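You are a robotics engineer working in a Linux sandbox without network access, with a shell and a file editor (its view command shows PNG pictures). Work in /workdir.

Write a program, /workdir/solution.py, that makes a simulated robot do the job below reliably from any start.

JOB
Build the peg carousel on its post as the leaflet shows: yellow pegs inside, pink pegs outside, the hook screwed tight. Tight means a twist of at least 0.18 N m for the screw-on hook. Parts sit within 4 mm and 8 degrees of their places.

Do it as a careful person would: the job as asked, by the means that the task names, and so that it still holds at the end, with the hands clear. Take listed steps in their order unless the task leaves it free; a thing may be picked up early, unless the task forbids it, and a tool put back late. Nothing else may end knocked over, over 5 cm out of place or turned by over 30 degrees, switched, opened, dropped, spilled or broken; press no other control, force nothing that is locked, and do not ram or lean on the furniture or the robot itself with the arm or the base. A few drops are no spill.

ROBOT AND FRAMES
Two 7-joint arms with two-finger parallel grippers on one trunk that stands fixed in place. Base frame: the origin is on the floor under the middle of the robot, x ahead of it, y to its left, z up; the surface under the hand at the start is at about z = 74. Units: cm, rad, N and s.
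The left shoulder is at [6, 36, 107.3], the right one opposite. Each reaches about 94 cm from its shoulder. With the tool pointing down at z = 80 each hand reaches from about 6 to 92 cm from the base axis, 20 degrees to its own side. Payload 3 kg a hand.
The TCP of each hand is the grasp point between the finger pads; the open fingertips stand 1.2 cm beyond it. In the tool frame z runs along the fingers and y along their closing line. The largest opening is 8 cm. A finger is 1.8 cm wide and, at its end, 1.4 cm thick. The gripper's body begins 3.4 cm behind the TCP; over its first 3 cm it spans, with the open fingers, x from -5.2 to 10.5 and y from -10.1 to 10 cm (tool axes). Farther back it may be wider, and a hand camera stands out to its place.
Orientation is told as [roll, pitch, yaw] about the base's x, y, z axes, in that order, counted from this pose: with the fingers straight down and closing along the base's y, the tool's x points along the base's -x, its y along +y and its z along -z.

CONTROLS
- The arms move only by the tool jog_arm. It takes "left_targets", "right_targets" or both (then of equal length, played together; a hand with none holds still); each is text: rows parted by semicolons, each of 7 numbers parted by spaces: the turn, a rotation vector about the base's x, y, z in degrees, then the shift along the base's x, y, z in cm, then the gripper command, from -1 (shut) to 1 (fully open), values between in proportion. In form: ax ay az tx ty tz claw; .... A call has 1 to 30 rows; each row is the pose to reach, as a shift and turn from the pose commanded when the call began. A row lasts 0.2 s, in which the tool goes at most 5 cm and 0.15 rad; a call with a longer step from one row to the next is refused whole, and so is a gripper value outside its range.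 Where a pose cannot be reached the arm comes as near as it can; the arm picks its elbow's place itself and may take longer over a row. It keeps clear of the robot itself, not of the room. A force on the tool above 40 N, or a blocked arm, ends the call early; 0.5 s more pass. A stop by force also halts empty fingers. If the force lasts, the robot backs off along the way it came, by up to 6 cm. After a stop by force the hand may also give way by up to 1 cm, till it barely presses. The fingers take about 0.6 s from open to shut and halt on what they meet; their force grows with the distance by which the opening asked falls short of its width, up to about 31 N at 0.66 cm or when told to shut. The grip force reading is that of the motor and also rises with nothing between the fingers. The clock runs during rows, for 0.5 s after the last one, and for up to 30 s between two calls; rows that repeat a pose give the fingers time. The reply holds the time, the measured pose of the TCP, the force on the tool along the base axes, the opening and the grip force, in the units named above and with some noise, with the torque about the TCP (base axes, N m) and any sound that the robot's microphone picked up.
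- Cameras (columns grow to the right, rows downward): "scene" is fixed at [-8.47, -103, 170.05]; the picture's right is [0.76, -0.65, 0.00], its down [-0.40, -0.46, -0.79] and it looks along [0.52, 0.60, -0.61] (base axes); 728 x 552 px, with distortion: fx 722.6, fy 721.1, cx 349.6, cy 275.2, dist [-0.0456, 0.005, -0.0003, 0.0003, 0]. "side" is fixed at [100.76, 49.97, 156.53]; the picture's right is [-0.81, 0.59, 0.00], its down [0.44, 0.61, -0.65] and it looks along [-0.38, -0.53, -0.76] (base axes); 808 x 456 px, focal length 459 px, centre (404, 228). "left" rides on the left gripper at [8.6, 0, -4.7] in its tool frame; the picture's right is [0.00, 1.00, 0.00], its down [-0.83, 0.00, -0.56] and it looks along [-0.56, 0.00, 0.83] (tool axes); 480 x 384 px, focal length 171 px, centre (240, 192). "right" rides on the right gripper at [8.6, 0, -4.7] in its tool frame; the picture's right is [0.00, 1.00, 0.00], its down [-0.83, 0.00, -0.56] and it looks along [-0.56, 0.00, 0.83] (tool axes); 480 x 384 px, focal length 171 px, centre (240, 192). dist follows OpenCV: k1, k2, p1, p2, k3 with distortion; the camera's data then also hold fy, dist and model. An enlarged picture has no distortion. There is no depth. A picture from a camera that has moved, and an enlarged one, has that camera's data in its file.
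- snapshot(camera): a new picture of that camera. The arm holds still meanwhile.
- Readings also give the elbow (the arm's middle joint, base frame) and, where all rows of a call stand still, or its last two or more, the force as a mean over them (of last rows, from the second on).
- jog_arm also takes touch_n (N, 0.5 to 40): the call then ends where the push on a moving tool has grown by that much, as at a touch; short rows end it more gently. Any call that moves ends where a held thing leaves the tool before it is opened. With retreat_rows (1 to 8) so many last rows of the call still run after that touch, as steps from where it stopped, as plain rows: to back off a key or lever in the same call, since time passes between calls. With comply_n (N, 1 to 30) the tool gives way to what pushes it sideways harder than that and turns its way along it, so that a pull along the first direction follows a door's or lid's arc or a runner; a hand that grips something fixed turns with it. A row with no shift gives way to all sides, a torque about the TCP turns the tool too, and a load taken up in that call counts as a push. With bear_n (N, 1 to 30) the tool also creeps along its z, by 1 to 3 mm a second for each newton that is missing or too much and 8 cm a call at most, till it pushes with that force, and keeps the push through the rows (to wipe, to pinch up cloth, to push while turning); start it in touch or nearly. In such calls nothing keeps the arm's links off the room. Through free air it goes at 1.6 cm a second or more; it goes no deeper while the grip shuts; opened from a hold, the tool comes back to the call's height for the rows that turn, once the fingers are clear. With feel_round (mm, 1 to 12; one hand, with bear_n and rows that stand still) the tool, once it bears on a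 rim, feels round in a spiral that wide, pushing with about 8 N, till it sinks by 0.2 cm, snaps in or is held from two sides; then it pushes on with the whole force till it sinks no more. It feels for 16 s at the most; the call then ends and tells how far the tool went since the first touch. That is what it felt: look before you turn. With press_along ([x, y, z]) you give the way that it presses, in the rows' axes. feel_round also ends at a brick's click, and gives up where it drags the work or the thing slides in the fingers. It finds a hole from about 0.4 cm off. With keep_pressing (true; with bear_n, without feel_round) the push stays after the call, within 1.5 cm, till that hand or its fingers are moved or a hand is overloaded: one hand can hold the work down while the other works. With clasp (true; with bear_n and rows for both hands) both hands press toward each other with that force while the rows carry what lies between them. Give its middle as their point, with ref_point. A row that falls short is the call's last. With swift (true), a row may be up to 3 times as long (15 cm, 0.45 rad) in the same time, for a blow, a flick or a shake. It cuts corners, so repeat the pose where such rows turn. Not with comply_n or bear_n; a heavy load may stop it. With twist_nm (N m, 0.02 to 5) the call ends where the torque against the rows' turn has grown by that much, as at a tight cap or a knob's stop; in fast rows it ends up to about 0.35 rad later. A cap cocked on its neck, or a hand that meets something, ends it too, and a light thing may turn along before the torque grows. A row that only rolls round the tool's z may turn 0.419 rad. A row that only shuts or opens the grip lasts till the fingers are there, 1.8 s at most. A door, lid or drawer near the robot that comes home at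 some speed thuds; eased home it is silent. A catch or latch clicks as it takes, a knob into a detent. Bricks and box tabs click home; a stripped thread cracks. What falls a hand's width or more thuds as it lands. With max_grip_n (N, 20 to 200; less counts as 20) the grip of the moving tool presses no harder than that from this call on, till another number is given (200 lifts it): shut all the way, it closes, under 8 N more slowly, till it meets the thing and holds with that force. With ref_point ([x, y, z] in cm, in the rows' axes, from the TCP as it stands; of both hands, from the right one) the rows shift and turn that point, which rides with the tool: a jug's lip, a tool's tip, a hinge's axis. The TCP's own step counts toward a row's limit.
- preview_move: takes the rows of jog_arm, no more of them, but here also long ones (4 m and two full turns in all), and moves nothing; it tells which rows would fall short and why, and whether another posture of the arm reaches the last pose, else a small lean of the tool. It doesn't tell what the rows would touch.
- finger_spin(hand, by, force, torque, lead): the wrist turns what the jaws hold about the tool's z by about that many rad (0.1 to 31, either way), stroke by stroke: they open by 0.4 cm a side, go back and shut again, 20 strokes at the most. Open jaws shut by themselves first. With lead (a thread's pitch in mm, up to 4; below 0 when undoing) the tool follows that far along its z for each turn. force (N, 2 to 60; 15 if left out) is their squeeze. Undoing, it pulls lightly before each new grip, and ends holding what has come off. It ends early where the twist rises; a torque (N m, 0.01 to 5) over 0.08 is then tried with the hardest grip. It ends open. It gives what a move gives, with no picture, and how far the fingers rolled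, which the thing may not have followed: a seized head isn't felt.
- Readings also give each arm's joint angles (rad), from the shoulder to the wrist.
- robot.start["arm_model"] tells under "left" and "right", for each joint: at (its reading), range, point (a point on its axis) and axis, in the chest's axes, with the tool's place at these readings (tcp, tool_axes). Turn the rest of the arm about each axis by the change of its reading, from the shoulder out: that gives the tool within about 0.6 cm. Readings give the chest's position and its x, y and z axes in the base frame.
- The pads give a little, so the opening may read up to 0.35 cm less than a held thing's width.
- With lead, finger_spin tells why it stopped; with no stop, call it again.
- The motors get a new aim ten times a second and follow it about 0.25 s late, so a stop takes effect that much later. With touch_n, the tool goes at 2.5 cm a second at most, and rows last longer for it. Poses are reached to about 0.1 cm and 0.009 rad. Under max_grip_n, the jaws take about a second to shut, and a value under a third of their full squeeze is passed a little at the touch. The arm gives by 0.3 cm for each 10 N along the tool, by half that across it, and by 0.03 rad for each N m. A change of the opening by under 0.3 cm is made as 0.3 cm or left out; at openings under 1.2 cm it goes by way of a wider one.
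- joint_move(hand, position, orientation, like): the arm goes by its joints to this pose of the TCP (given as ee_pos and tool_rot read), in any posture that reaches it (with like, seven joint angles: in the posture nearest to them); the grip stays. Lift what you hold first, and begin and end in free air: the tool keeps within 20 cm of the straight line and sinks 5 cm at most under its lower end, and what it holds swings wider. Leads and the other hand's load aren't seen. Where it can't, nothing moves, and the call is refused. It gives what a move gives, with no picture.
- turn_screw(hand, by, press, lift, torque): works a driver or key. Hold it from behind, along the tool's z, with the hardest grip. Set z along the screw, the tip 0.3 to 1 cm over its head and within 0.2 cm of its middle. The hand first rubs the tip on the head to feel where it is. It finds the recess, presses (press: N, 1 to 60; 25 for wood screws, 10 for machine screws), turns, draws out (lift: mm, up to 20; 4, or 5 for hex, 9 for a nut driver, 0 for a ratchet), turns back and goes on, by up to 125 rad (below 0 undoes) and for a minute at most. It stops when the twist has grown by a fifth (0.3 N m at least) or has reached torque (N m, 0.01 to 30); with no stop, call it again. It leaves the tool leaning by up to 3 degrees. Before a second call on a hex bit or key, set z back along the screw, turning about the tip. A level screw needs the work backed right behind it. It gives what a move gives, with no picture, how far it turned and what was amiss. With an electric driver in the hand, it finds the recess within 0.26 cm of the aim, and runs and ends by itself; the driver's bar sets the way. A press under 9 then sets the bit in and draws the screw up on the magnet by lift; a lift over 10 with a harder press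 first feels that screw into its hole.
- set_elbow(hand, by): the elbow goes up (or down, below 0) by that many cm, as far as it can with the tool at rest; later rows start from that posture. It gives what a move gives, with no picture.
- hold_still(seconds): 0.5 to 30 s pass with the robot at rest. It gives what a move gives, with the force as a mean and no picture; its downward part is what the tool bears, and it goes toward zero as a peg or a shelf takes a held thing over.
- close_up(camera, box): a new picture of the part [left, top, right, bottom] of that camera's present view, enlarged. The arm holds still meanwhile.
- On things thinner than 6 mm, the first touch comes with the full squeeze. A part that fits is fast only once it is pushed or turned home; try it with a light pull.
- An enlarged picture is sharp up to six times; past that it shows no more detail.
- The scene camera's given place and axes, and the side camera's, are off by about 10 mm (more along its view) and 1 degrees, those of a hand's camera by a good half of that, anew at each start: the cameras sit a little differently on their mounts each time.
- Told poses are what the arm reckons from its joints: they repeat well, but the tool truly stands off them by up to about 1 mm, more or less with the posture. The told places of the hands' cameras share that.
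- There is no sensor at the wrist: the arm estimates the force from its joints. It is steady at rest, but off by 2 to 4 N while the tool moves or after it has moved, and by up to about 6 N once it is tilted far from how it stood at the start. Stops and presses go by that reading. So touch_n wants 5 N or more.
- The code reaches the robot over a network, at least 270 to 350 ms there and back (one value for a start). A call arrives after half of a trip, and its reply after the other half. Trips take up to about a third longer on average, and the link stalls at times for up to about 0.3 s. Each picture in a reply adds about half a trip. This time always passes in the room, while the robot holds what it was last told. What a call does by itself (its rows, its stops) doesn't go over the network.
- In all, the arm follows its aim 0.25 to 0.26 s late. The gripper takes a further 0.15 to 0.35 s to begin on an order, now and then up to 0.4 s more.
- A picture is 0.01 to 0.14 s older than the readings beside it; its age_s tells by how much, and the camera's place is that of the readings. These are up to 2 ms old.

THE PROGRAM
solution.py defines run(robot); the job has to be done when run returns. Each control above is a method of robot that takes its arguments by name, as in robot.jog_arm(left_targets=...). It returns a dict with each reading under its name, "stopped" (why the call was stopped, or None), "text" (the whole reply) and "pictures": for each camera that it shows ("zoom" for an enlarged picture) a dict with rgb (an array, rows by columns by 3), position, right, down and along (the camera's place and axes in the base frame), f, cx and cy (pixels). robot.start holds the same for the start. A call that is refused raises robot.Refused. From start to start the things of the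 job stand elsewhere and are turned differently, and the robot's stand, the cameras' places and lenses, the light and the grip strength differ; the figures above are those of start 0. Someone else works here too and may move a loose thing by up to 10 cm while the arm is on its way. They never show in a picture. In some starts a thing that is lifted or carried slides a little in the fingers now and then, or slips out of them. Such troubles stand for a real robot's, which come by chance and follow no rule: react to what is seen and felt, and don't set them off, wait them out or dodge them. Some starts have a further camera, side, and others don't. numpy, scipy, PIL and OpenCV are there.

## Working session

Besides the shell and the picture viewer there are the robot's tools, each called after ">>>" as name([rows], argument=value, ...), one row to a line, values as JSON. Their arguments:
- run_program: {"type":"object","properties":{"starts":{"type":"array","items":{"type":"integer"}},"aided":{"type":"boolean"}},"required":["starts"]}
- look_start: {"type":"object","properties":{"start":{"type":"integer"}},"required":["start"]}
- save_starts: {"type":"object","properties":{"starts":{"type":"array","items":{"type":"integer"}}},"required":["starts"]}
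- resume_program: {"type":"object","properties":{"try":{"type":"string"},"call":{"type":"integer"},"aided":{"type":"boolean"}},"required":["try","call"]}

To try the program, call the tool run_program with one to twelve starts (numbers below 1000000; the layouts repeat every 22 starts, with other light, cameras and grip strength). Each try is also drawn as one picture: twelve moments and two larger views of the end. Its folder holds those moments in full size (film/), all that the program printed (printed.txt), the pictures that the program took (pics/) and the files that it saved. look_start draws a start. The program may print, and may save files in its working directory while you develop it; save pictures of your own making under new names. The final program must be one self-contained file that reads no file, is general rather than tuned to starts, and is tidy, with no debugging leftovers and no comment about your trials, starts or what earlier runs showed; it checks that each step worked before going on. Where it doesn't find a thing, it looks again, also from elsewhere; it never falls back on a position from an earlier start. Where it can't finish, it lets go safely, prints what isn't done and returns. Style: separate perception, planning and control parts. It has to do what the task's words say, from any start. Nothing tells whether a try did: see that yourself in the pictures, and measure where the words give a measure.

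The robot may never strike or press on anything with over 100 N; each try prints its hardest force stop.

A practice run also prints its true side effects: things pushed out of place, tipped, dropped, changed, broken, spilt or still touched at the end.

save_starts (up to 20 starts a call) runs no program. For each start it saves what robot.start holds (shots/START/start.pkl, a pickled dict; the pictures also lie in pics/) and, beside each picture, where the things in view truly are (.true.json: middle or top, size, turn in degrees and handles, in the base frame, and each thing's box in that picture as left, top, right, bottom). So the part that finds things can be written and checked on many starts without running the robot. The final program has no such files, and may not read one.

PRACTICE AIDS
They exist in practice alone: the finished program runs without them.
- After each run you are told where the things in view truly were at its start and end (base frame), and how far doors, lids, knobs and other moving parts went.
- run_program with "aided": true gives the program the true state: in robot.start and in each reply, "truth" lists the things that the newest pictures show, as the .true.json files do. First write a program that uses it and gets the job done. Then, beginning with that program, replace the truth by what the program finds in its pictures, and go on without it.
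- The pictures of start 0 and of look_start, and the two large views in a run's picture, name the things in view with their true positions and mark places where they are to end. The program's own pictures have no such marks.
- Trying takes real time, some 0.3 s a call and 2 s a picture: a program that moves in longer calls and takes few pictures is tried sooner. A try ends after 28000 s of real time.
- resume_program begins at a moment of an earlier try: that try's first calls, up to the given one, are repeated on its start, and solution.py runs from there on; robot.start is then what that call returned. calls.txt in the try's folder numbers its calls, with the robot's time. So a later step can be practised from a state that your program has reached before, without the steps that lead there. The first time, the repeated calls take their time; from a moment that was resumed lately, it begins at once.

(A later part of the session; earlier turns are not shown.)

```bash
cd /workdir; ls; wc -l src/*.py dev/*.py
```

```text
dev
pics
runs
shots
solution.py
src
start0
  249 src/a_geometry.py
   85 src/b_shapes.py
  344 src/c_fit.py
  263 src/d_find.py
  165 src/e_kinematics.py
  107 src/g_control.py
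    5 dev/head.py
   49 dev/lib0.py
   24 dev/m2.py
   26 dev/m3.py
   99 dev/measure.py
   14 dev/mont.py
    8 dev/t.py
   15 dev/tri.py
   44 dev/x.py
 1497 total
```

```bash
cd /workdir; cat src/a_geometry.py src/b_shapes.py
```

```text
import itertools
from dataclasses import dataclass, field
from functools import cached_property, lru_cache

import cv2
import numpy as np
from scipy.linalg import block_diag
from scipy.spatial import cKDTree
from scipy.spatial.transform import Rotation

# ======================================================================================================================
# Geometry: poses are 4 x 4 matrices in the base frame; lengths are in cm and angles in rad.
# ======================================================================================================================

X, Y, Z = np.eye(3)
FINGERS_DOWN = np.diag([-1.0, 1.0, -1.0])
HANDS = ("left", "right")
OTHER = {"left": "right", "right": "left"}


def unit(v):
    v = np.asarray(v, float)
    return v / (np.linalg.norm(v, axis=-1, keepdims=True) + 1e-12)


def rot(vector):
    return Rotation.from_rotvec(vector).as_matrix()


def rotvec(matrix):
    return Rotation.from_matrix(matrix).as_rotvec()


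def pose(position=(0, 0, 0), axes=None):
    out = np.eye(4)
    out[:3, 3] = position
    if axes is not None:
        out[:3, :3] = axes
    return out


def turn(vector):
    return pose(axes=rot(vector))


def inverse(t):
    return pose(-t[:3, 3] @ t[:3, :3], t[:3, :3].T)


def apply(t, points):
    return np.asarray(points, float) @ t[:3, :3].T + t[:3, 3]


def shifted(t, by):
    return pose(t[:3, 3] + by, t[:3, :3])


def frame(z, x_hint):
    """Axes with the given z, and with x as near to the hint as can be."""
    z = unit(z)
    y = unit(np.cross(z, x_hint))
    return np.column_stack([np.cross(y, z), y, z])


def heading(angle):
    return np.array([np.cos(angle), np.sin(angle), 0.0])


def yaw_of(t):
    return np.arctan2(t[1, 0], t[0, 0])


def angle_between(a, b):
    return np.arccos(np.clip(unit(a) @ unit(b), -1, 1))


def gap(a, b):
    """Distance and angle between two poses."""
    return np.linalg.norm(a[:3, 3] - b[:3, 3]), np.linalg.norm(rotvec(a[:3, :3] @ b[:3, :3].T))


def blend(a, b, share):
    axes = rot(share * rotvec(b[:3, :3] @ a[:3, :3].T)) @ a[:3, :3]
    return pose(a[:3, 3] + share * (b[:3, 3] - a[:3, 3]), axes)


def all_round(count, share=1.0):
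    return np.arange(count) * 2 * np.pi * share / count


def polygon(sides):
    angles = all_round(sides)
    return np.column_stack([np.cos(angles), np.sin(angles)])


def pieces(length, spacing):
    """Fractions that mark the middles of equal pieces of a line."""
    count = max(1, int(round(length / spacing)))
    return (np.arange(count) + 0.5) / count


def thinned(points, spacing):
    return points[np.unique(np.round(points / spacing), axis=0, return_index=True)[1]]


def spread_out(points, count):
    """Some of the points, each as far from those before it as can be."""
    distance, chosen = np.linalg.norm(points - points.mean(0), axis=1), []
    for k in range(count):
        chosen.append(points[distance.argmax()])
        distance = np.minimum(distance if k else np.inf, np.linalg.norm(points - chosen[-1], axis=1))
    return np.array(chosen)


class Solid:
    """A convex body: one outline, scaled at each level (z, scale in x, scale in y), and then put at a pose."""

    def __init__(self, outline, levels, at=None):
        at = np.eye(4) if at is None else at
        self.rings = apply(at, [[(x * sx, y * sy, z) for x, y in outline] for z, sx, sy in levels])
        across = np.roll(self.rings, -1, axis=1) - self.rings
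        self.sides = unit(np.cross(across[:-1] + across[1:], self.rings[1:] - self.rings[:-1]))
        self.axis = at[:3, 2]
        self.smooth = len(outline) > 6
        normals = np.vstack([self.sides.reshape(-1, 3), -self.axis, self.axis])
        corners = np.vstack([self.rings[:-1].reshape(-1, 3), self.rings[0, 0], self.rings[-1, 0]])
        self.planes = np.column_stack([normals, -(normals * corners).sum(1)])

    def edges(self):
        """Each edge as its two ends, the normals of its two faces, and whether it is a crease."""
        levels, count = self.rings.shape[:2]
        for i, j in itertools.product(range(levels), range(count)):
            below = self.sides[i - 1, j] if i else -self.axis
            above = self.sides[i, j] if i < levels - 1 else self.axis
            yield self.rings[i, j], self.rings[i, (j + 1) % count], below, above, below @ above < 0.9
            if i < levels - 1:
                yield self.rings[i, j], self.rings[i + 1, j], self.sides[i, j - 1], above, not self.smooth

    def skin(self, spacing):
        """Points all over the surface."""
        middles = self.rings.mean(axis=1, keepdims=True).repeat(self.rings.shape[1], axis=1)
        rings = [middles[0], *self.rings, middles[-1]]
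        points = []
        for low, high in zip(rings, rings[1:]):
            for share in np.linspace(0, 1, 2 + int(np.linalg.norm(high - low, axis=1).max() / spacing)):
                ring = low + share * (high - low)
                across = np.roll(ring, -1, axis=0) - ring
                count = 1 + int(np.linalg.norm(across, axis=1).max() / spacing)
                points += [ring + across * k / count for k in range(count)]
        return np.vstack(points)


SQUARE = np.array([(1, -1), (1, 1), (-1, 1), (-1, -1)])


def box(xs, ys, zs, at=None):
    half = (xs[1] - xs[0]) / 2, (ys[1] - ys[0]) / 2
    middle = pose((np.mean(xs), np.mean(ys), 0))
    return Solid(SQUARE, [(zs[0], *half), (zs[1], *half)], middle if at is None else at @ middle)


def lathe(profile, sides=24, at=None):
    """A round body from its (z, radius) profile."""
    return Solid(polygon(sides), [(z, r, r) for z, r in profile], at)


def rod(a, b, radius, sides=10):
    a, b = np.asarray(a, float), np.asarray(b, float)
    return lathe([(0, radius), (np.linalg.norm(b - a), radius)], sides, pose(a, frame(b - a, (0.02, 1, 0.01))))


def rim(outline, x, y, z):
    """The edge of a hole in a face that looks up."""
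    return np.column_stack([outline + (x, y), np.full(len(outline), z)])


class Shape:
    """A thing as convex solids plus the rims of its holes, with what is needed to find it in a picture."""

    def __init__(self, solids, rims=(), spacing=0.25, soft=(), rolls=False):
        self.solids, self.rims, self.rolls = [*solids, *soft], rims, rolls
        edges = [edge for solid in solids for edge in solid.edges()]
        edges += [(*edge[:4], False) for solid in soft for edge in solid.edges()
                  if abs(unit(edge[1] - edge[0]) @ solid.axis) > 0.5]
        edges += [(a, b, Z, Z, True) for line in rims for a, b in zip(line, np.roll(line, -1, axis=0))]
        rows = [(a + share * (b - a), unit(b - a), n1, n2, [crease, np.linalg.norm(b - a) / len(shares), 0])
                for a, b, n1, n2, crease in edges
                for shares in [pieces(np.linalg.norm(b - a), spacing)] for share in shares]
        self.points, self.tangents, self.normal1, self.normal2, extra = np.array(rows).transpose(1, 0, 2)
        self.crease, self.length = extra[:, 0] > 0, extra[:, 1]
        self.planes = np.vstack([solid.planes for solid in self.solids])
        self.starts = np.cumsum([0] + [len(solid.planes) for solid in self.solids[:-1]])
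        self.corners = np.vstack([solid.rings.reshape(-1, 3) for solid in self.solids])
        self.middle = (self.corners.min(0) + self.corners.max(0)) / 2
        self.radius = np.linalg.norm(self.corners - self.middle, axis=1).max()
        self.spacing = spacing

    @cached_property
    def skin(self):
        """Points spread evenly over the outer surface."""
        points = np.vstack([solid.skin(self.spacing * 1.2) for solid in self.solids])
        return thinned(points[self.distance(points) > -0.05], self.spacing * 1.2)

    @cached_property
    def core(self):
        """A few dozen points a little under the surface, spread as widely as can be."""
        points = np.vstack([solid.skin(self.spacing) for solid in self.solids])
        middles = np.vstack([np.tile(solid.rings.mean((0, 1)), (len(solid.skin(self.spacing)), 1)) for solid in self.solids])
        points = points + np.clip(0.5 * (middles - points), -0.2, 0.2)
        for line in self.rims:
            reach = np.linalg.norm(line - line.mean(0), axis=1).max() + 0.2
            points = points[np.linalg.norm((points - line.mean(0))[:, :2], axis=1) > reach]
        return spread_out(points, 48)

    def distance(self, points):
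        """How far points lie outside the shape (a little short near its edges); below 0 inside."""
        return np.maximum.reduceat(points @ self.planes[:, :3].T + self.planes[:, 3], self.starts, axis=1).min(1)

    def hides(self, eye, points, shrink=0.02, beyond=1.0):
        """Whether the shape cuts the line from the eye to each point (or on, to `beyond` times as far)."""
        rays = points - eye
        to_middle = self.middle - eye
        near = np.linalg.norm(np.cross(unit(rays), to_middle), axis=1) < self.radius + 0.1 - min(shrink, 0)
        out = np.zeros(len(points), bool)
        if near.any():
            start = self.planes[:, :3] @ eye + self.planes[:, 3] + shrink
            slope = rays[near] @ self.planes[:, :3].T
            slope[np.abs(slope) < 1e-9] = 1e-9
            cut = -start / slope
            enter = np.maximum.reduceat(np.where(slope < 0, cut, 0), self.starts, axis=1)
            leave = np.minimum.reduceat(np.where(slope > 0, cut, beyond), self.starts, axis=1)
            out[near] = (np.maximum(enter, 0) < np.minimum(leave, beyond)).any(1)
        return out

    def visible_edges(self, eye):
        """Indices of the edge points seen from the eye, and whether each lies on the contour against the background."""
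        sight = eye - self.points
        front1, front2 = (sight * self.normal1).sum(1) > 0, (sight * self.normal2).sum(1) > 0
        index = np.flatnonzero((front1 != front2) | (front1 & front2 & self.crease))
        index = index[~self.hides(eye, self.points[index])]
        outward = self.outward(index, eye)
        contour = (front1 != front2)[index] & ~self.hides(eye, self.points[index] + 0.06 * outward, 0.0, 9.0)
        return index, outward, contour

    def outward(self, index, eye):
        """Directions across the edges and across the line of sight that point away from the body."""
        across = unit(np.cross(self.tangents[index], self.points[index] - eye))
        away = (across * (self.normal1[index] + self.normal2[index])).sum(1)
        return across * np.where(away < 0, -1, 1)[:, None]


# ======================================================================================================================
# The things of the job, as measured. Each frame has its z up where the thing sits in the finished carousel.
# ======================================================================================================================

ARM_THICKNESS, ARM_WIDTH, ARM_END, ARM_SOCKET_TOP = 1.2, 2.7, 12.5, 2.8
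ARM_HOLES = {"yellow": 5.3, "pink": 10.8}
HUB_DECK, HUB_PIN_RADIUS, HUB_PIN_TOP, HUB_SHOULDER, HUB_TOP = 2.9, 3.5, 5.6, 5.7, 7.4
PEG_LENGTH, PEG_HEAD, PEG_HEAD_RADIUS, PEG_SHANK_END = 6.9, 1.3, 1.1, 2.9
HOOK_RING_MIDDLE, HOOK_RING_RADIUS, HOOK_WIRE = 5.4, 1.7, 0.42
POST_PLATE, POST_SHOULDER, SPIGOT_LENGTH = 1.0, 8.6, 2.15
RACK_HALF, RACK_TOP, RACK_PITCH, PEG_IN_RACK = (9.9, 7.2), 6.0, 5.1, 1.8
RACK_HOLES = [(i * RACK_PITCH, j * RACK_PITCH, RACK_TOP) for i in (-1.5, -0.5, 0.5, 1.5) for j in (-1, 0, 1)]
LEAFLET_WIDTH, LEAFLET_HEIGHT, LEAFLET_LEAN = 42.0, 29.7, 0.47

ARM = Shape([box((1.025, ARM_END), (-ARM_WIDTH / 2, ARM_WIDTH / 2), (0, ARM_THICKNESS)),
             box((-1.025, 1.025), (-0.93, 0.93), (0, ARM_SOCKET_TOP))],
            [rim(SQUARE * (0.625, 0.525), 0, 0, ARM_SOCKET_TOP),
             *(rim(polygon(20) * 0.88, x, 0, ARM_THICKNESS) for x in ARM_HOLES.values())])

HUB = Shape([lathe([(0, 1.85), (2.4, 1.85)]), lathe([(2.4, 5.1), (HUB_DECK, 5.1)], 48),
             lathe([(HUB_DECK, 1.2), (HUB_SHOULDER, 1.2)]), lathe([(HUB_SHOULDER, 0.8), (7.1, 0.8), (HUB_TOP, 0.6)]),
             *(Solid(SQUARE, [(HUB_DECK, 0.6, 0.5), (5.33, 0.6, 0.5), (HUB_PIN_TOP, 0.45, 0.35)],
                     turn(Z * k * np.pi / 3) @ pose((HUB_PIN_RADIUS, 0, 0))) for k in range(6))])

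PEG = Shape([lathe([(-PEG_HEAD, PEG_HEAD_RADIUS), (-0.2, PEG_HEAD_RADIUS), (0, 0.88)]),
             lathe([(-PEG_SHANK_END, 0.78), (-PEG_HEAD, 0.78)]),
             Solid(SQUARE, [(-PEG_LENGTH, 0.3, 0.42), (-6.1, 0.59, 0.42), (-PEG_SHANK_END, 0.59, 0.42)])], rolls=True)


def hook_shape():
    bend = np.linspace(-1.39, 3.25, 11)
    path = [(0, 0, 2.4), (0, 0, 3.5),
            *((HOOK_RING_RADIUS * np.cos(a), 0, HOOK_RING_MIDDLE + HOOK_RING_RADIUS * np.sin(a)) for a in bend)]
    return Shape([lathe([(0, 2.9), (0.5, 2.9)], 40), lathe([(0.5, 1.5), (2.2, 1.5), (2.4, 1.3)])],
                 soft=[rod(a, b, HOOK_WIRE) for a, b in zip(path, path[1:])], rolls=True)


HOOK = hook_shape()
PLATE = box((-4, 4), (-4, 4), (0, POST_PLATE))
COLUMN = [lathe([(POST_PLATE, 1.6), (POST_SHOULDER, 1.6)]),
          lathe([(POST_SHOULDER, 0.92), (POST_SHOULDER + SPIGOT_LENGTH - 0.28, 0.92), (POST_SHOULDER + SPIGOT_LENGTH, 0.7)], 6)]
POST = Shape([PLATE, box((-1.2, 1.2), (-6.2, 6.2), (0, 0.22)), *COLUMN])


def rack_shape():
    (a, b), board, floor, wall = RACK_HALF, 0.8, 0.5, 0.6
    return Shape([box((-a, a), (-b, b), (RACK_TOP - board, RACK_TOP)), box((-a, a), (-b, b), (0, floor)),
                  box((-a, wall - a), (-b, b), (floor, RACK_TOP - board)),
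                  box((a - wall, a), (-b, b), (floor, RACK_TOP - board))],
                 [rim(polygon(16) * 0.9, *hole) for hole in RACK_HOLES], 0.4)


RACK = rack_shape()
LEAFLET = Shape([box((0, 0.2), (-LEAFLET_WIDTH / 2, LEAFLET_WIDTH / 2), (0, LEAFLET_HEIGHT), turn(Y * LEAFLET_LEAN))],
                spacing=0.8)

# The gripper, in its tool frame.
FINGER_REACH, FINGER_HALF_WIDTH, MAX_OPENING = 1.2, 0.9, 8.0
CAMERA_MOUNT = pose((8.6, 0, -4.7), frame((-0.56, 0, 0.83), Y))
PALM_SOLIDS = [Solid(SQUARE, [(-12.4, 3.2, 10.3), (-9.0, 3.2, 10.3), (-3.4, 1.9, 10.2)]),
               box((-5.25, -2.0), (-1.6, 1.6), (-8.1, -4.45)),
               lathe([(-25.0, 4.7), (-10.6, 4.7)], 10),
               box((-3.8, 3.8), (-9.7, 0), (-15.6, -11.0))]
CAMERA_SOLIDS = [box((-1.45, 1.45), (-1.45, 1.45), (-3.0, -0.3), CAMERA_MOUNT), rod((3, 0, -9.3), (8.5, 0, -7.2), 0.7, 6)]


def finger_solid(opening, side):
    outline = np.array([(1, 0), (1, 1), (-1, 1), (-1, 0)])
    levels = [(-3.4, 1.08, 2.56), (-2.15, 1.05, 2.56), (FINGER_REACH, FINGER_HALF_WIDTH, 1.42)]
    return Solid(outline, levels, turn(Z * np.pi * (side < 0)) @ pose((0, opening / 2, 0)))


FINGER = Shape([finger_solid(0, 1)])
GRIPPER_BODY = Shape(PALM_SOLIDS + CAMERA_SOLIDS, spacing=0.7)


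@lru_cache(None)
def _gripper_shape(opening, with_camera):
    return Shape([finger_solid(opening, 1), finger_solid(opening, -1), *PALM_SOLIDS, *CAMERA_SOLIDS * with_camera], spacing=0.6)


def gripper_shape(opening, with_camera=True):
    return _gripper_shape(round(float(opening), 1), with_camera)
```

```bash
cd /workdir; cat src/c_fit.py
```

```text
# ======================================================================================================================
# Perception, part 1: pictures, and the fitting of known shapes to their edges
# ======================================================================================================================

VIVID = ("blue", "pink", "yellow")


def ramp(values, low, high):
    return np.clip((values - low) / (high - low), 0, 1)


def sample(image, pixels):
    """The image at these (column, row) places; the first pixel spans 0 to 1."""
    flat = (pixels.reshape(-1, 2) - 0.5).astype(np.float32)
    count = len(flat)
    flat = np.vstack([flat, np.zeros((-count % 256 + 256, 2), np.float32)]).reshape(-1, 256, 2)
    values = cv2.remap(image, flat, None, cv2.INTER_LINEAR, borderMode=cv2.BORDER_REPLICATE)
    return values.reshape(-1, *image.shape[2:])[:count].reshape(pixels.shape[:-1] + image.shape[2:])


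@dataclass
class Camera:
    """What has been learnt about a camera: how it truly sits on its mount, and its colour for the grey table."""
    correction: np.ndarray = field(default_factory=lambda: np.eye(4))
    grey: np.ndarray = field(default_factory=lambda: np.full(3, 55.0))


class View:
    """One picture with its camera's place, and the robot's own parts that may hide things in it."""

    def __init__(self, picture, camera, blockers=()):
        axes = Rotation.from_matrix(np.column_stack([picture["right"], picture["down"], picture["along"]]))
        self.told = pose(picture["position"], axes.as_matrix())
        self.camera, self.blockers = camera, list(blockers)
        self.rgb = picture["rgb"]
        self.f, self.centre = float(picture["f"]), np.array([picture["cx"], picture["cy"]], float)
        self.size = np.array(self.rgb.shape[1::-1])
        self._cache = {}

    @property
    def at(self):
        return self.told @ self.camera.correction

    @property
    def eye(self):
        return self.at[:3, 3]

    def project(self, points):
        local = apply(inverse(self.at), points)
        depth = local[..., 2]
        return local[..., :2] / np.maximum(depth, 0.5)[..., None] * self.f + self.centre, depth

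    def frames(self, points, margin=2):
        pixels, depth = self.project(points)
        return (depth > 1) & ((pixels > margin) & (pixels < self.size - margin)).all(-1)

    def blocked(self, points, things=(), grow=0.1):
        """Whether the robot or one of these things lies between the camera and each point."""
        out = np.zeros(len(points), bool)
        for thing in (*self.blockers, *things):
            back = inverse(thing.at)
            out |= thing.shape.hides(apply(back, self.eye), apply(back, points), -grow, 0.99)
        return out

    def look_up(self, image, poses, points, layers=0):
        """The image's value at each point for each pose; the image has a border that stands for all beyond it."""
        local = (inverse(self.at) @ poses)[:, :3].astype(np.float32)
        x, y, z = (local[:, i, :3] @ points.T.astype(np.float32) + local[:, i, 3:] for i in range(3))
        scale = np.float32(self.f) / np.maximum(z, 0.5)
        columns = (x * scale + np.float32(self.centre[0] + 1)).clip(0, self.size[0] + 1).astype(np.int32)
        rows = (y * scale + np.float32(self.centre[1] + 1)).clip(0, self.size[1] + 1).astype(np.int32)
        return image.reshape(-1, *image.shape[-2:])[layers, rows, columns]

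    def sharpness(self, height):
        """For each pixel, a weight that grows with the detail in which it shows a level plane."""
        columns, rows = ((np.arange(count) + 0.5 - middle) / self.f for count, middle in zip(self.size, self.centre))
        sink = -(self.at[2, 0] * columns + self.at[2, 1] * rows[:, None] + self.at[2, 2])
        per_cm = self.f * np.maximum(sink, 0) / (self.eye[2] - height) / np.sqrt(1 + columns ** 2 + rows[:, None] ** 2)
        return (np.minimum(per_cm, 12) ** 2 / 25).astype(np.float32)

    def cover(self, things, grow=0):
        """The pixels that these things take up, widened by some pixels."""
        mask = np.zeros(self.rgb.shape[:2], np.uint8)
        for thing in things:
            for solid in thing.shape.solids:
                pixels, depth = self.project(apply(thing.at, solid.rings.reshape(-1, 3)))
                if (depth > 0.5).sum() > 2:
                    hull = cv2.convexHull((pixels[depth > 0] - 0.5).clip(-4000, 4000).astype(np.float32))
                    cv2.fillConvexPoly(mask, np.round(hull * 4).astype(np.int32), 1, shift=2)
        return cv2.dilate(mask, np.ones((2 * grow + 1,) * 2, np.uint8)) > 0

    def edge_maps(self, slack):
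        """For each of eight directions, from 0 to 1, whether an edge runs across it within `slack` pixels."""
        if ("edges", slack) not in self._cache:
            image = self.blurred(1.4 if slack > 2 else 0.7)
            level = np.linalg.norm(image, axis=2) + 40
            across, down = (cv2.Sobel(image, cv2.CV_32F, k, 1 - k, scale=0.25) for k in (1, 0))
            xx, xy, yy = ((a * b).sum(2) for a, b in ((across, across), (across, down), (down, down)))
            strength = ramp(np.sqrt(np.sqrt(xx + yy) / level), 0.12, 0.3)
            disc = cv2.getStructuringElement(cv2.MORPH_ELLIPSE, (2 * slack + 1,) * 2)
            maps = []
            for c, s in polygon(16)[:8].astype(np.float32):
                aligned = ramp((c * c * xx + 2 * c * s * xy + s * s * yy) / (xx + yy + 1e-6), 0.7, 0.92)
                maps.append(np.pad(cv2.dilate(cv2.blur(strength * aligned, (3, 3)), disc), 1, constant_values=0.3))
            self._cache["edges", slack] = np.array(maps, np.float32)
        return self._cache["edges", slack]

    def forget_workings(self):
        self._cache.clear()

    def blurred(self, sigma):
        if sigma not in self._cache:
            self._cache[sigma] = cv2.GaussianBlur(self.rgb.astype(np.float32), (0, 0), sigma)
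        return self._cache[sigma]

    def colour(self, name):
        """For each pixel, from 0 to 1, how well it shows the named colour."""
        if name not in self._cache:
            rgb = self.blurred(0.7) / self.camera.grey.astype(np.float32)
            total = rgb.sum(2) + 0.08
            red, green, blue = (rgb[..., i] / total for i in range(3))
            tint = np.maximum(np.abs(red - blue), np.abs(red - green))
            self._cache[name] = {
                "blue": lambda: ramp(blue - red, 0.08, 0.2),
                "pink": lambda: ramp(red - green, 0.06, 0.15) * ramp(blue - green, -0.05, 0.0),
                "yellow": lambda: ramp(green - blue, 0.16, 0.25),
                "wood": lambda: ramp(red - blue, 0.09, 0.15) * ramp(green - blue, 0.2, 0.16) * ramp(green - blue, 0.02, 0.06),
                "white": lambda: ramp(tint, 0.13, 0.08) * ramp(total / 3 / self.table_shade(total / 3, tint), 1.3, 1.75),
                "grey": lambda: ramp(tint, 0.11, 0.07) * ramp(total / 3, 1.9, 1.6) * ramp(total / 3, 0.2, 0.3),
            }[name]().astype(np.float32)
        return self._cache[name]

    @staticmethod
    def table_shade(brightness, tint):
        """How bright the table is in this picture, which may lie in the robot's shadow."""
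        neutral = brightness[(tint < 0.08) & (brightness > 0.25) & (brightness < 1.6)]
        return np.percentile(neutral, 50) if neutral.size > 500 else 1.0


@dataclass(eq=False)
class Thing:
    kind: str
    shape: Shape
    at: np.ndarray
    colour: str = None
    views: list = field(default_factory=list)
    state: str = "loose"

    @property
    def middle(self):
        return apply(self.at, self.shape.middle)

    def moved(self, at):
        return Thing(self.kind, self.shape, at, self.colour)

    def skin(self):
        return apply(self.at, self.shape.skin)

    def distance(self, points):
        return self.shape.distance(apply(inverse(self.at), points))


@dataclass
class Edges:
    """Edge points of a thing, and how far (cm, along `across`) the picture shows each edge from there."""
    index: np.ndarray
    points: np.ndarray
    across: np.ndarray
    offset: np.ndarray
    weight: np.ndarray
    length: np.ndarray
    pixel: np.ndarray


def edges_in_view(thing, view, others):
    """The thing's edge points that the picture should show: their indices, places, ways outward and contour flags."""
    index, across, contour = thing.shape.visible_edges(apply(inverse(thing.at), view.eye))
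    points, across = apply(thing.at, thing.shape.points[index]), across @ thing.at[:3, :3].T
    keep = view.frames(points, 4)
    keep[keep] = ~view.blocked(points[keep], others)
    return index[keep], points[keep], across[keep], contour[keep]


def measure_edges(thing, view, reach, others=()):
    """Looks for each visible edge of the thing in the picture, up to `reach` cm to either side."""
    shape = thing.shape
    index, points, across, contour = edges_in_view(thing, view, others)
    if len(index) < 5:
        return None
    tangents = shape.tangents[index] @ thing.at[:3, :3].T
    pixels = view.project(points)[0]
    along = (view.project(points + 0.01 * tangents)[0] - pixels) / 0.01
    outward = (view.project(points + 0.01 * across)[0] - pixels) / 0.01
    normal = unit(along)[:, ::-1] * (1, -1)
    scale = (normal * outward).sum(1)
    normal, scale = normal * np.sign(scale)[:, None], np.abs(scale) + 1e-6
    span = np.maximum(reach * scale, 2.5)
    steps = np.linspace(-1, 1, 25) * span[:, None]
    stride = span / 12
    sigma = 0.7 * 2 ** int(np.clip(np.round(np.log2(np.median(stride) / 0.7)), 0, 3))
    line = pixels[:, None] + steps[..., None] * normal[:, None]
    aside = (along * shape.length[index, None] / 3)[:, None]
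    half = (np.maximum(stride, 1.0)[:, None] * normal)[:, None]
    image = view.blurred(sigma)
    outer = sum(sample(image, line + half + k * aside) for k in (-1, 0, 1)) / 3
    inner = sum(sample(image, line - half + k * aside) for k in (-1, 0, 1)) / 3
    change = np.linalg.norm(outer - inner, axis=2)
    strength = change / (np.linalg.norm(outer + inner, axis=2) / 2 + 40)
    merit = np.sqrt(strength)
    if thing.colour in VIVID:
        mask = view.colour(thing.colour)
        within, without = sample(mask, line - 1.7 * half), sample(mask, line + 1.7 * half)
        merit = merit * np.where(contour[:, None], 0.25 + 1.2 * np.maximum(within - without, 0),
                                 0.3 + 0.7 * np.maximum(within, without))
    peak = np.zeros(change.shape, bool)
    peak[:, 1:-1] = (change[:, 1:-1] >= change[:, :-2]) & (change[:, 1:-1] > change[:, 2:])
    best = np.argmax(peak * merit * np.exp(-1.2 * np.linspace(-1, 1, 25) ** 2), axis=1).clip(1, 23)
    rows = np.arange(len(best))
    before, top, after = (change[rows, best + k] for k in (-1, 0, 1))
    fine = np.clip(0.5 * (before - after) / np.minimum(before - 2 * top + after, -1e-6), -0.5, 0.5)
    weight = peak[rows, best] * ramp(merit[rows, best], 0.13, 0.36)
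    seen_length = shape.length[index] * np.linalg.norm(along, axis=1) / scale
    return Edges(index, points, across, (steps[rows, best] + fine * stride) / scale, weight, seen_length.clip(0, 1), 1 / scale)


def twisted(at, step, about):
    """The pose after a small shift and a small turn round a point."""
    return pose(about + step[:3]) @ turn(step[3:]) @ pose(-about) @ at


def leeway(shifts, turns, axes=np.eye(3)):
    """How far a fit may move a thing along and about some axes, as a covariance."""
    both = np.kron(np.eye(2), axes)
    return both @ np.diag(np.square([*shifts, *turns])) @ both.T


STANDING = leeway((1, 1, 0.01), (0.001, 0.001, 0.3))
LYING = leeway((1, 1, 0.05), (0.015, 0.015, 0.3))
LEANING = leeway((1, 1, 1), (0.3, 0.3, 0.3))
MOUNT_LEEWAY = leeway((0.5, 0.5, 0.6), (0.012, 0.012, 0.012))


def edge_weights(edges, reach):
    noise = 0.012 + 0.4 * edges.pixel
    band = np.maximum(0.6 * reach, 2.5 * noise)
    return edges.weight * edges.length / noise ** 2 / (1 + (2 * edges.offset / band) ** 2) ** 2


def fit(things, views, leeways, reaches, others=(), cameras=()):
    """Moves the things till their edges lie on those in the views (or in their own); `cameras` are fitted too."""
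    count = len(things)
    first = [thing.at.copy() for thing in things]
    spreads = [room + np.outer(*[np.r_[0, 0, 0, thing.at[:3, 2]]] * 2) * thing.shape.rolls for thing, room in zip(things, leeways)]
    belief = np.linalg.inv(block_diag(*spreads, *[MOUNT_LEEWAY] * len(cameras)))
    slot = {id(camera): count + k for k, camera in enumerate(cameras)}
    for reach in np.repeat(reaches, 2):
        drift = [np.r_[thing.middle - apply(at, thing.shape.middle), rotvec(thing.at[:3, :3] @ at[:3, :3].T)]
                 for thing, at in zip(things, first)]
        drift += [np.r_[camera.correction[:3, 3], rotvec(camera.correction[:3, :3])] for camera in cameras]
        normal, pull = belief.copy(), -belief @ np.concatenate(drift)
        for k, thing, view in ((k, thing, view) for k, thing in enumerate(things) for view in views or thing.views):
            edges = measure_edges(thing, view, reach, [other for other in (*things, *others) if other is not thing])
            if edges is None:
                continue
            slope = np.zeros((len(edges.points), len(pull)))
            slope[:, 6 * k:6 * k + 6] = np.hstack([edges.across, np.cross(edges.points - thing.middle, edges.across)])
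            if id(view.camera) in slot:
                axes, at = view.at[:3, :3], 6 * slot[id(view.camera)]
                slope[:, at:at + 6] = -np.hstack([edges.across @ axes, np.cross(edges.points - view.eye, edges.across) @ axes])
            weights = edge_weights(edges, reach)
            normal += slope.T @ (slope * weights[:, None])
            pull += slope.T @ (weights * edges.offset)
        steps = np.linalg.solve(normal, pull).reshape(-1, 6)
        for thing, step in zip(things, steps):
            thing.at = twisted(thing.at, step, thing.middle)
        for camera, step in zip(cameras, steps[count:]):
            camera.correction = camera.correction @ pose(step[:3], rot(step[3:]))


def edge_agreement(thing, views, others=(), within=0.06):
    """The share of the thing's visible edges that the pictures show where they should be."""
    found = total = 0.0
    for view in views:
        edges = measure_edges(thing, view, 0.15, others)
        if edges is not None:
            found += (edges.length * np.minimum(2 * edges.weight, 1) * (np.abs(edges.offset) < within + edges.pixel)).sum()
            total += edges.length.sum()
    return found / total if total > 3 else 0.0


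def edge_scores(thing, view, poses, slack, others):
    """For many poses near the thing's own, roughly how many of its edges the picture shows within `slack` cm."""
    index, points, _, _ = edges_in_view(thing, view, others)
    if len(index) < 5:
        return np.zeros(len(poses))
    some = np.argsort(thing.shape.length[index].cumsum() % 1)[:160]
    index, points = index[some], points[some]
    along = view.project(points + 0.01 * thing.shape.tangents[index] @ thing.at[:3, :3].T)[0] - view.project(points)[0]
    layers = np.round(np.arctan2(along[:, 0], -along[:, 1]) * 8 / np.pi).astype(int) % 8
    maps = view.edge_maps(int(np.clip(round(slack * view.f / np.linalg.norm(thing.middle - view.eye)), 0, 8)))
    weights = thing.shape.length[index] / thing.shape.length[index].sum()
    return view.look_up(maps, poses, thing.shape.points[index], layers) @ weights


def poses_round(at, pivot, shift, angle, step, lever):
    """A grid of poses: shifted in the plane of the pivot's x and y, and turned about its z."""
    shifts = step * np.arange(-round(shift / step), round(shift / step) + 1)
    angles = step / lever * np.arange(-round(angle * lever / step), round(angle * lever / step) + 1)
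    moves = np.array([turn(Z * a) for a in angles]).repeat(len(shifts) ** 2, axis=0)
    moves[:, :2, 3] = np.tile(list(itertools.product(shifts, shifts)), (len(angles), 1))
    return pivot @ moves @ (inverse(pivot) @ at)


def distinct(poses, scores, shape, apart, count):
    """Indices of the best poses that differ from each other by more than `apart` cm."""
    order = np.argsort(-scores)[:2000]
    marks = np.einsum("nij,mj->nmi", poses[order, :3, :3], shape.core[:4]) + poses[order, None, :3, 3]
    chosen = []
    while len(order) and len(chosen) < count:
        chosen.append(order[0])
        other = np.linalg.norm(marks - marks[0], axis=2).max(1) > apart
        order, marks = order[other], marks[other]
    return chosen


def locate(thing, views, shift, angle, room, others=(), pivot=None, rolls=()):
    """Searches round the thing's pose (level, or in a pivot's plane), fits it, and tells how well its edges agree."""
    pivot = pose(thing.middle) if pivot is None else pivot
    step = max(0.14, shift / 9)
    poses = poses_round(thing.at, pivot, shift, angle, step, 0.7 * thing.shape.radius)
    scores = np.mean([edge_scores(thing, view, poses, 0.6 * step, others) for view in views], axis=0)
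    if thing.colour in VIVID:
        scores += np.mean([view.look_up(np.pad(view.colour(thing.colour), 1, mode="edge"), poses, thing.shape.core).mean(1)
                           for view in views], axis=0)
    starts = [thing.at, *poses[distinct(poses, scores, thing.shape, 2.5 * step, 3)]]
    tries = [thing.moved(at) for at in (*starts, *(starts[1] @ turn(Z * roll) for roll in rolls))]
    for trial in tries:
        fit([trial], views, [room], (1.8 * step, 0.15, 0.1), others)
    agreements = np.array([edge_agreement(trial, views, others) for trial in tries])
    best = np.argmax(agreements - 0.02 * np.array([gap(trial.at, thing.at)[0] for trial in tries]))
    thing.at = tries[best].at
    return agreements[best]
```

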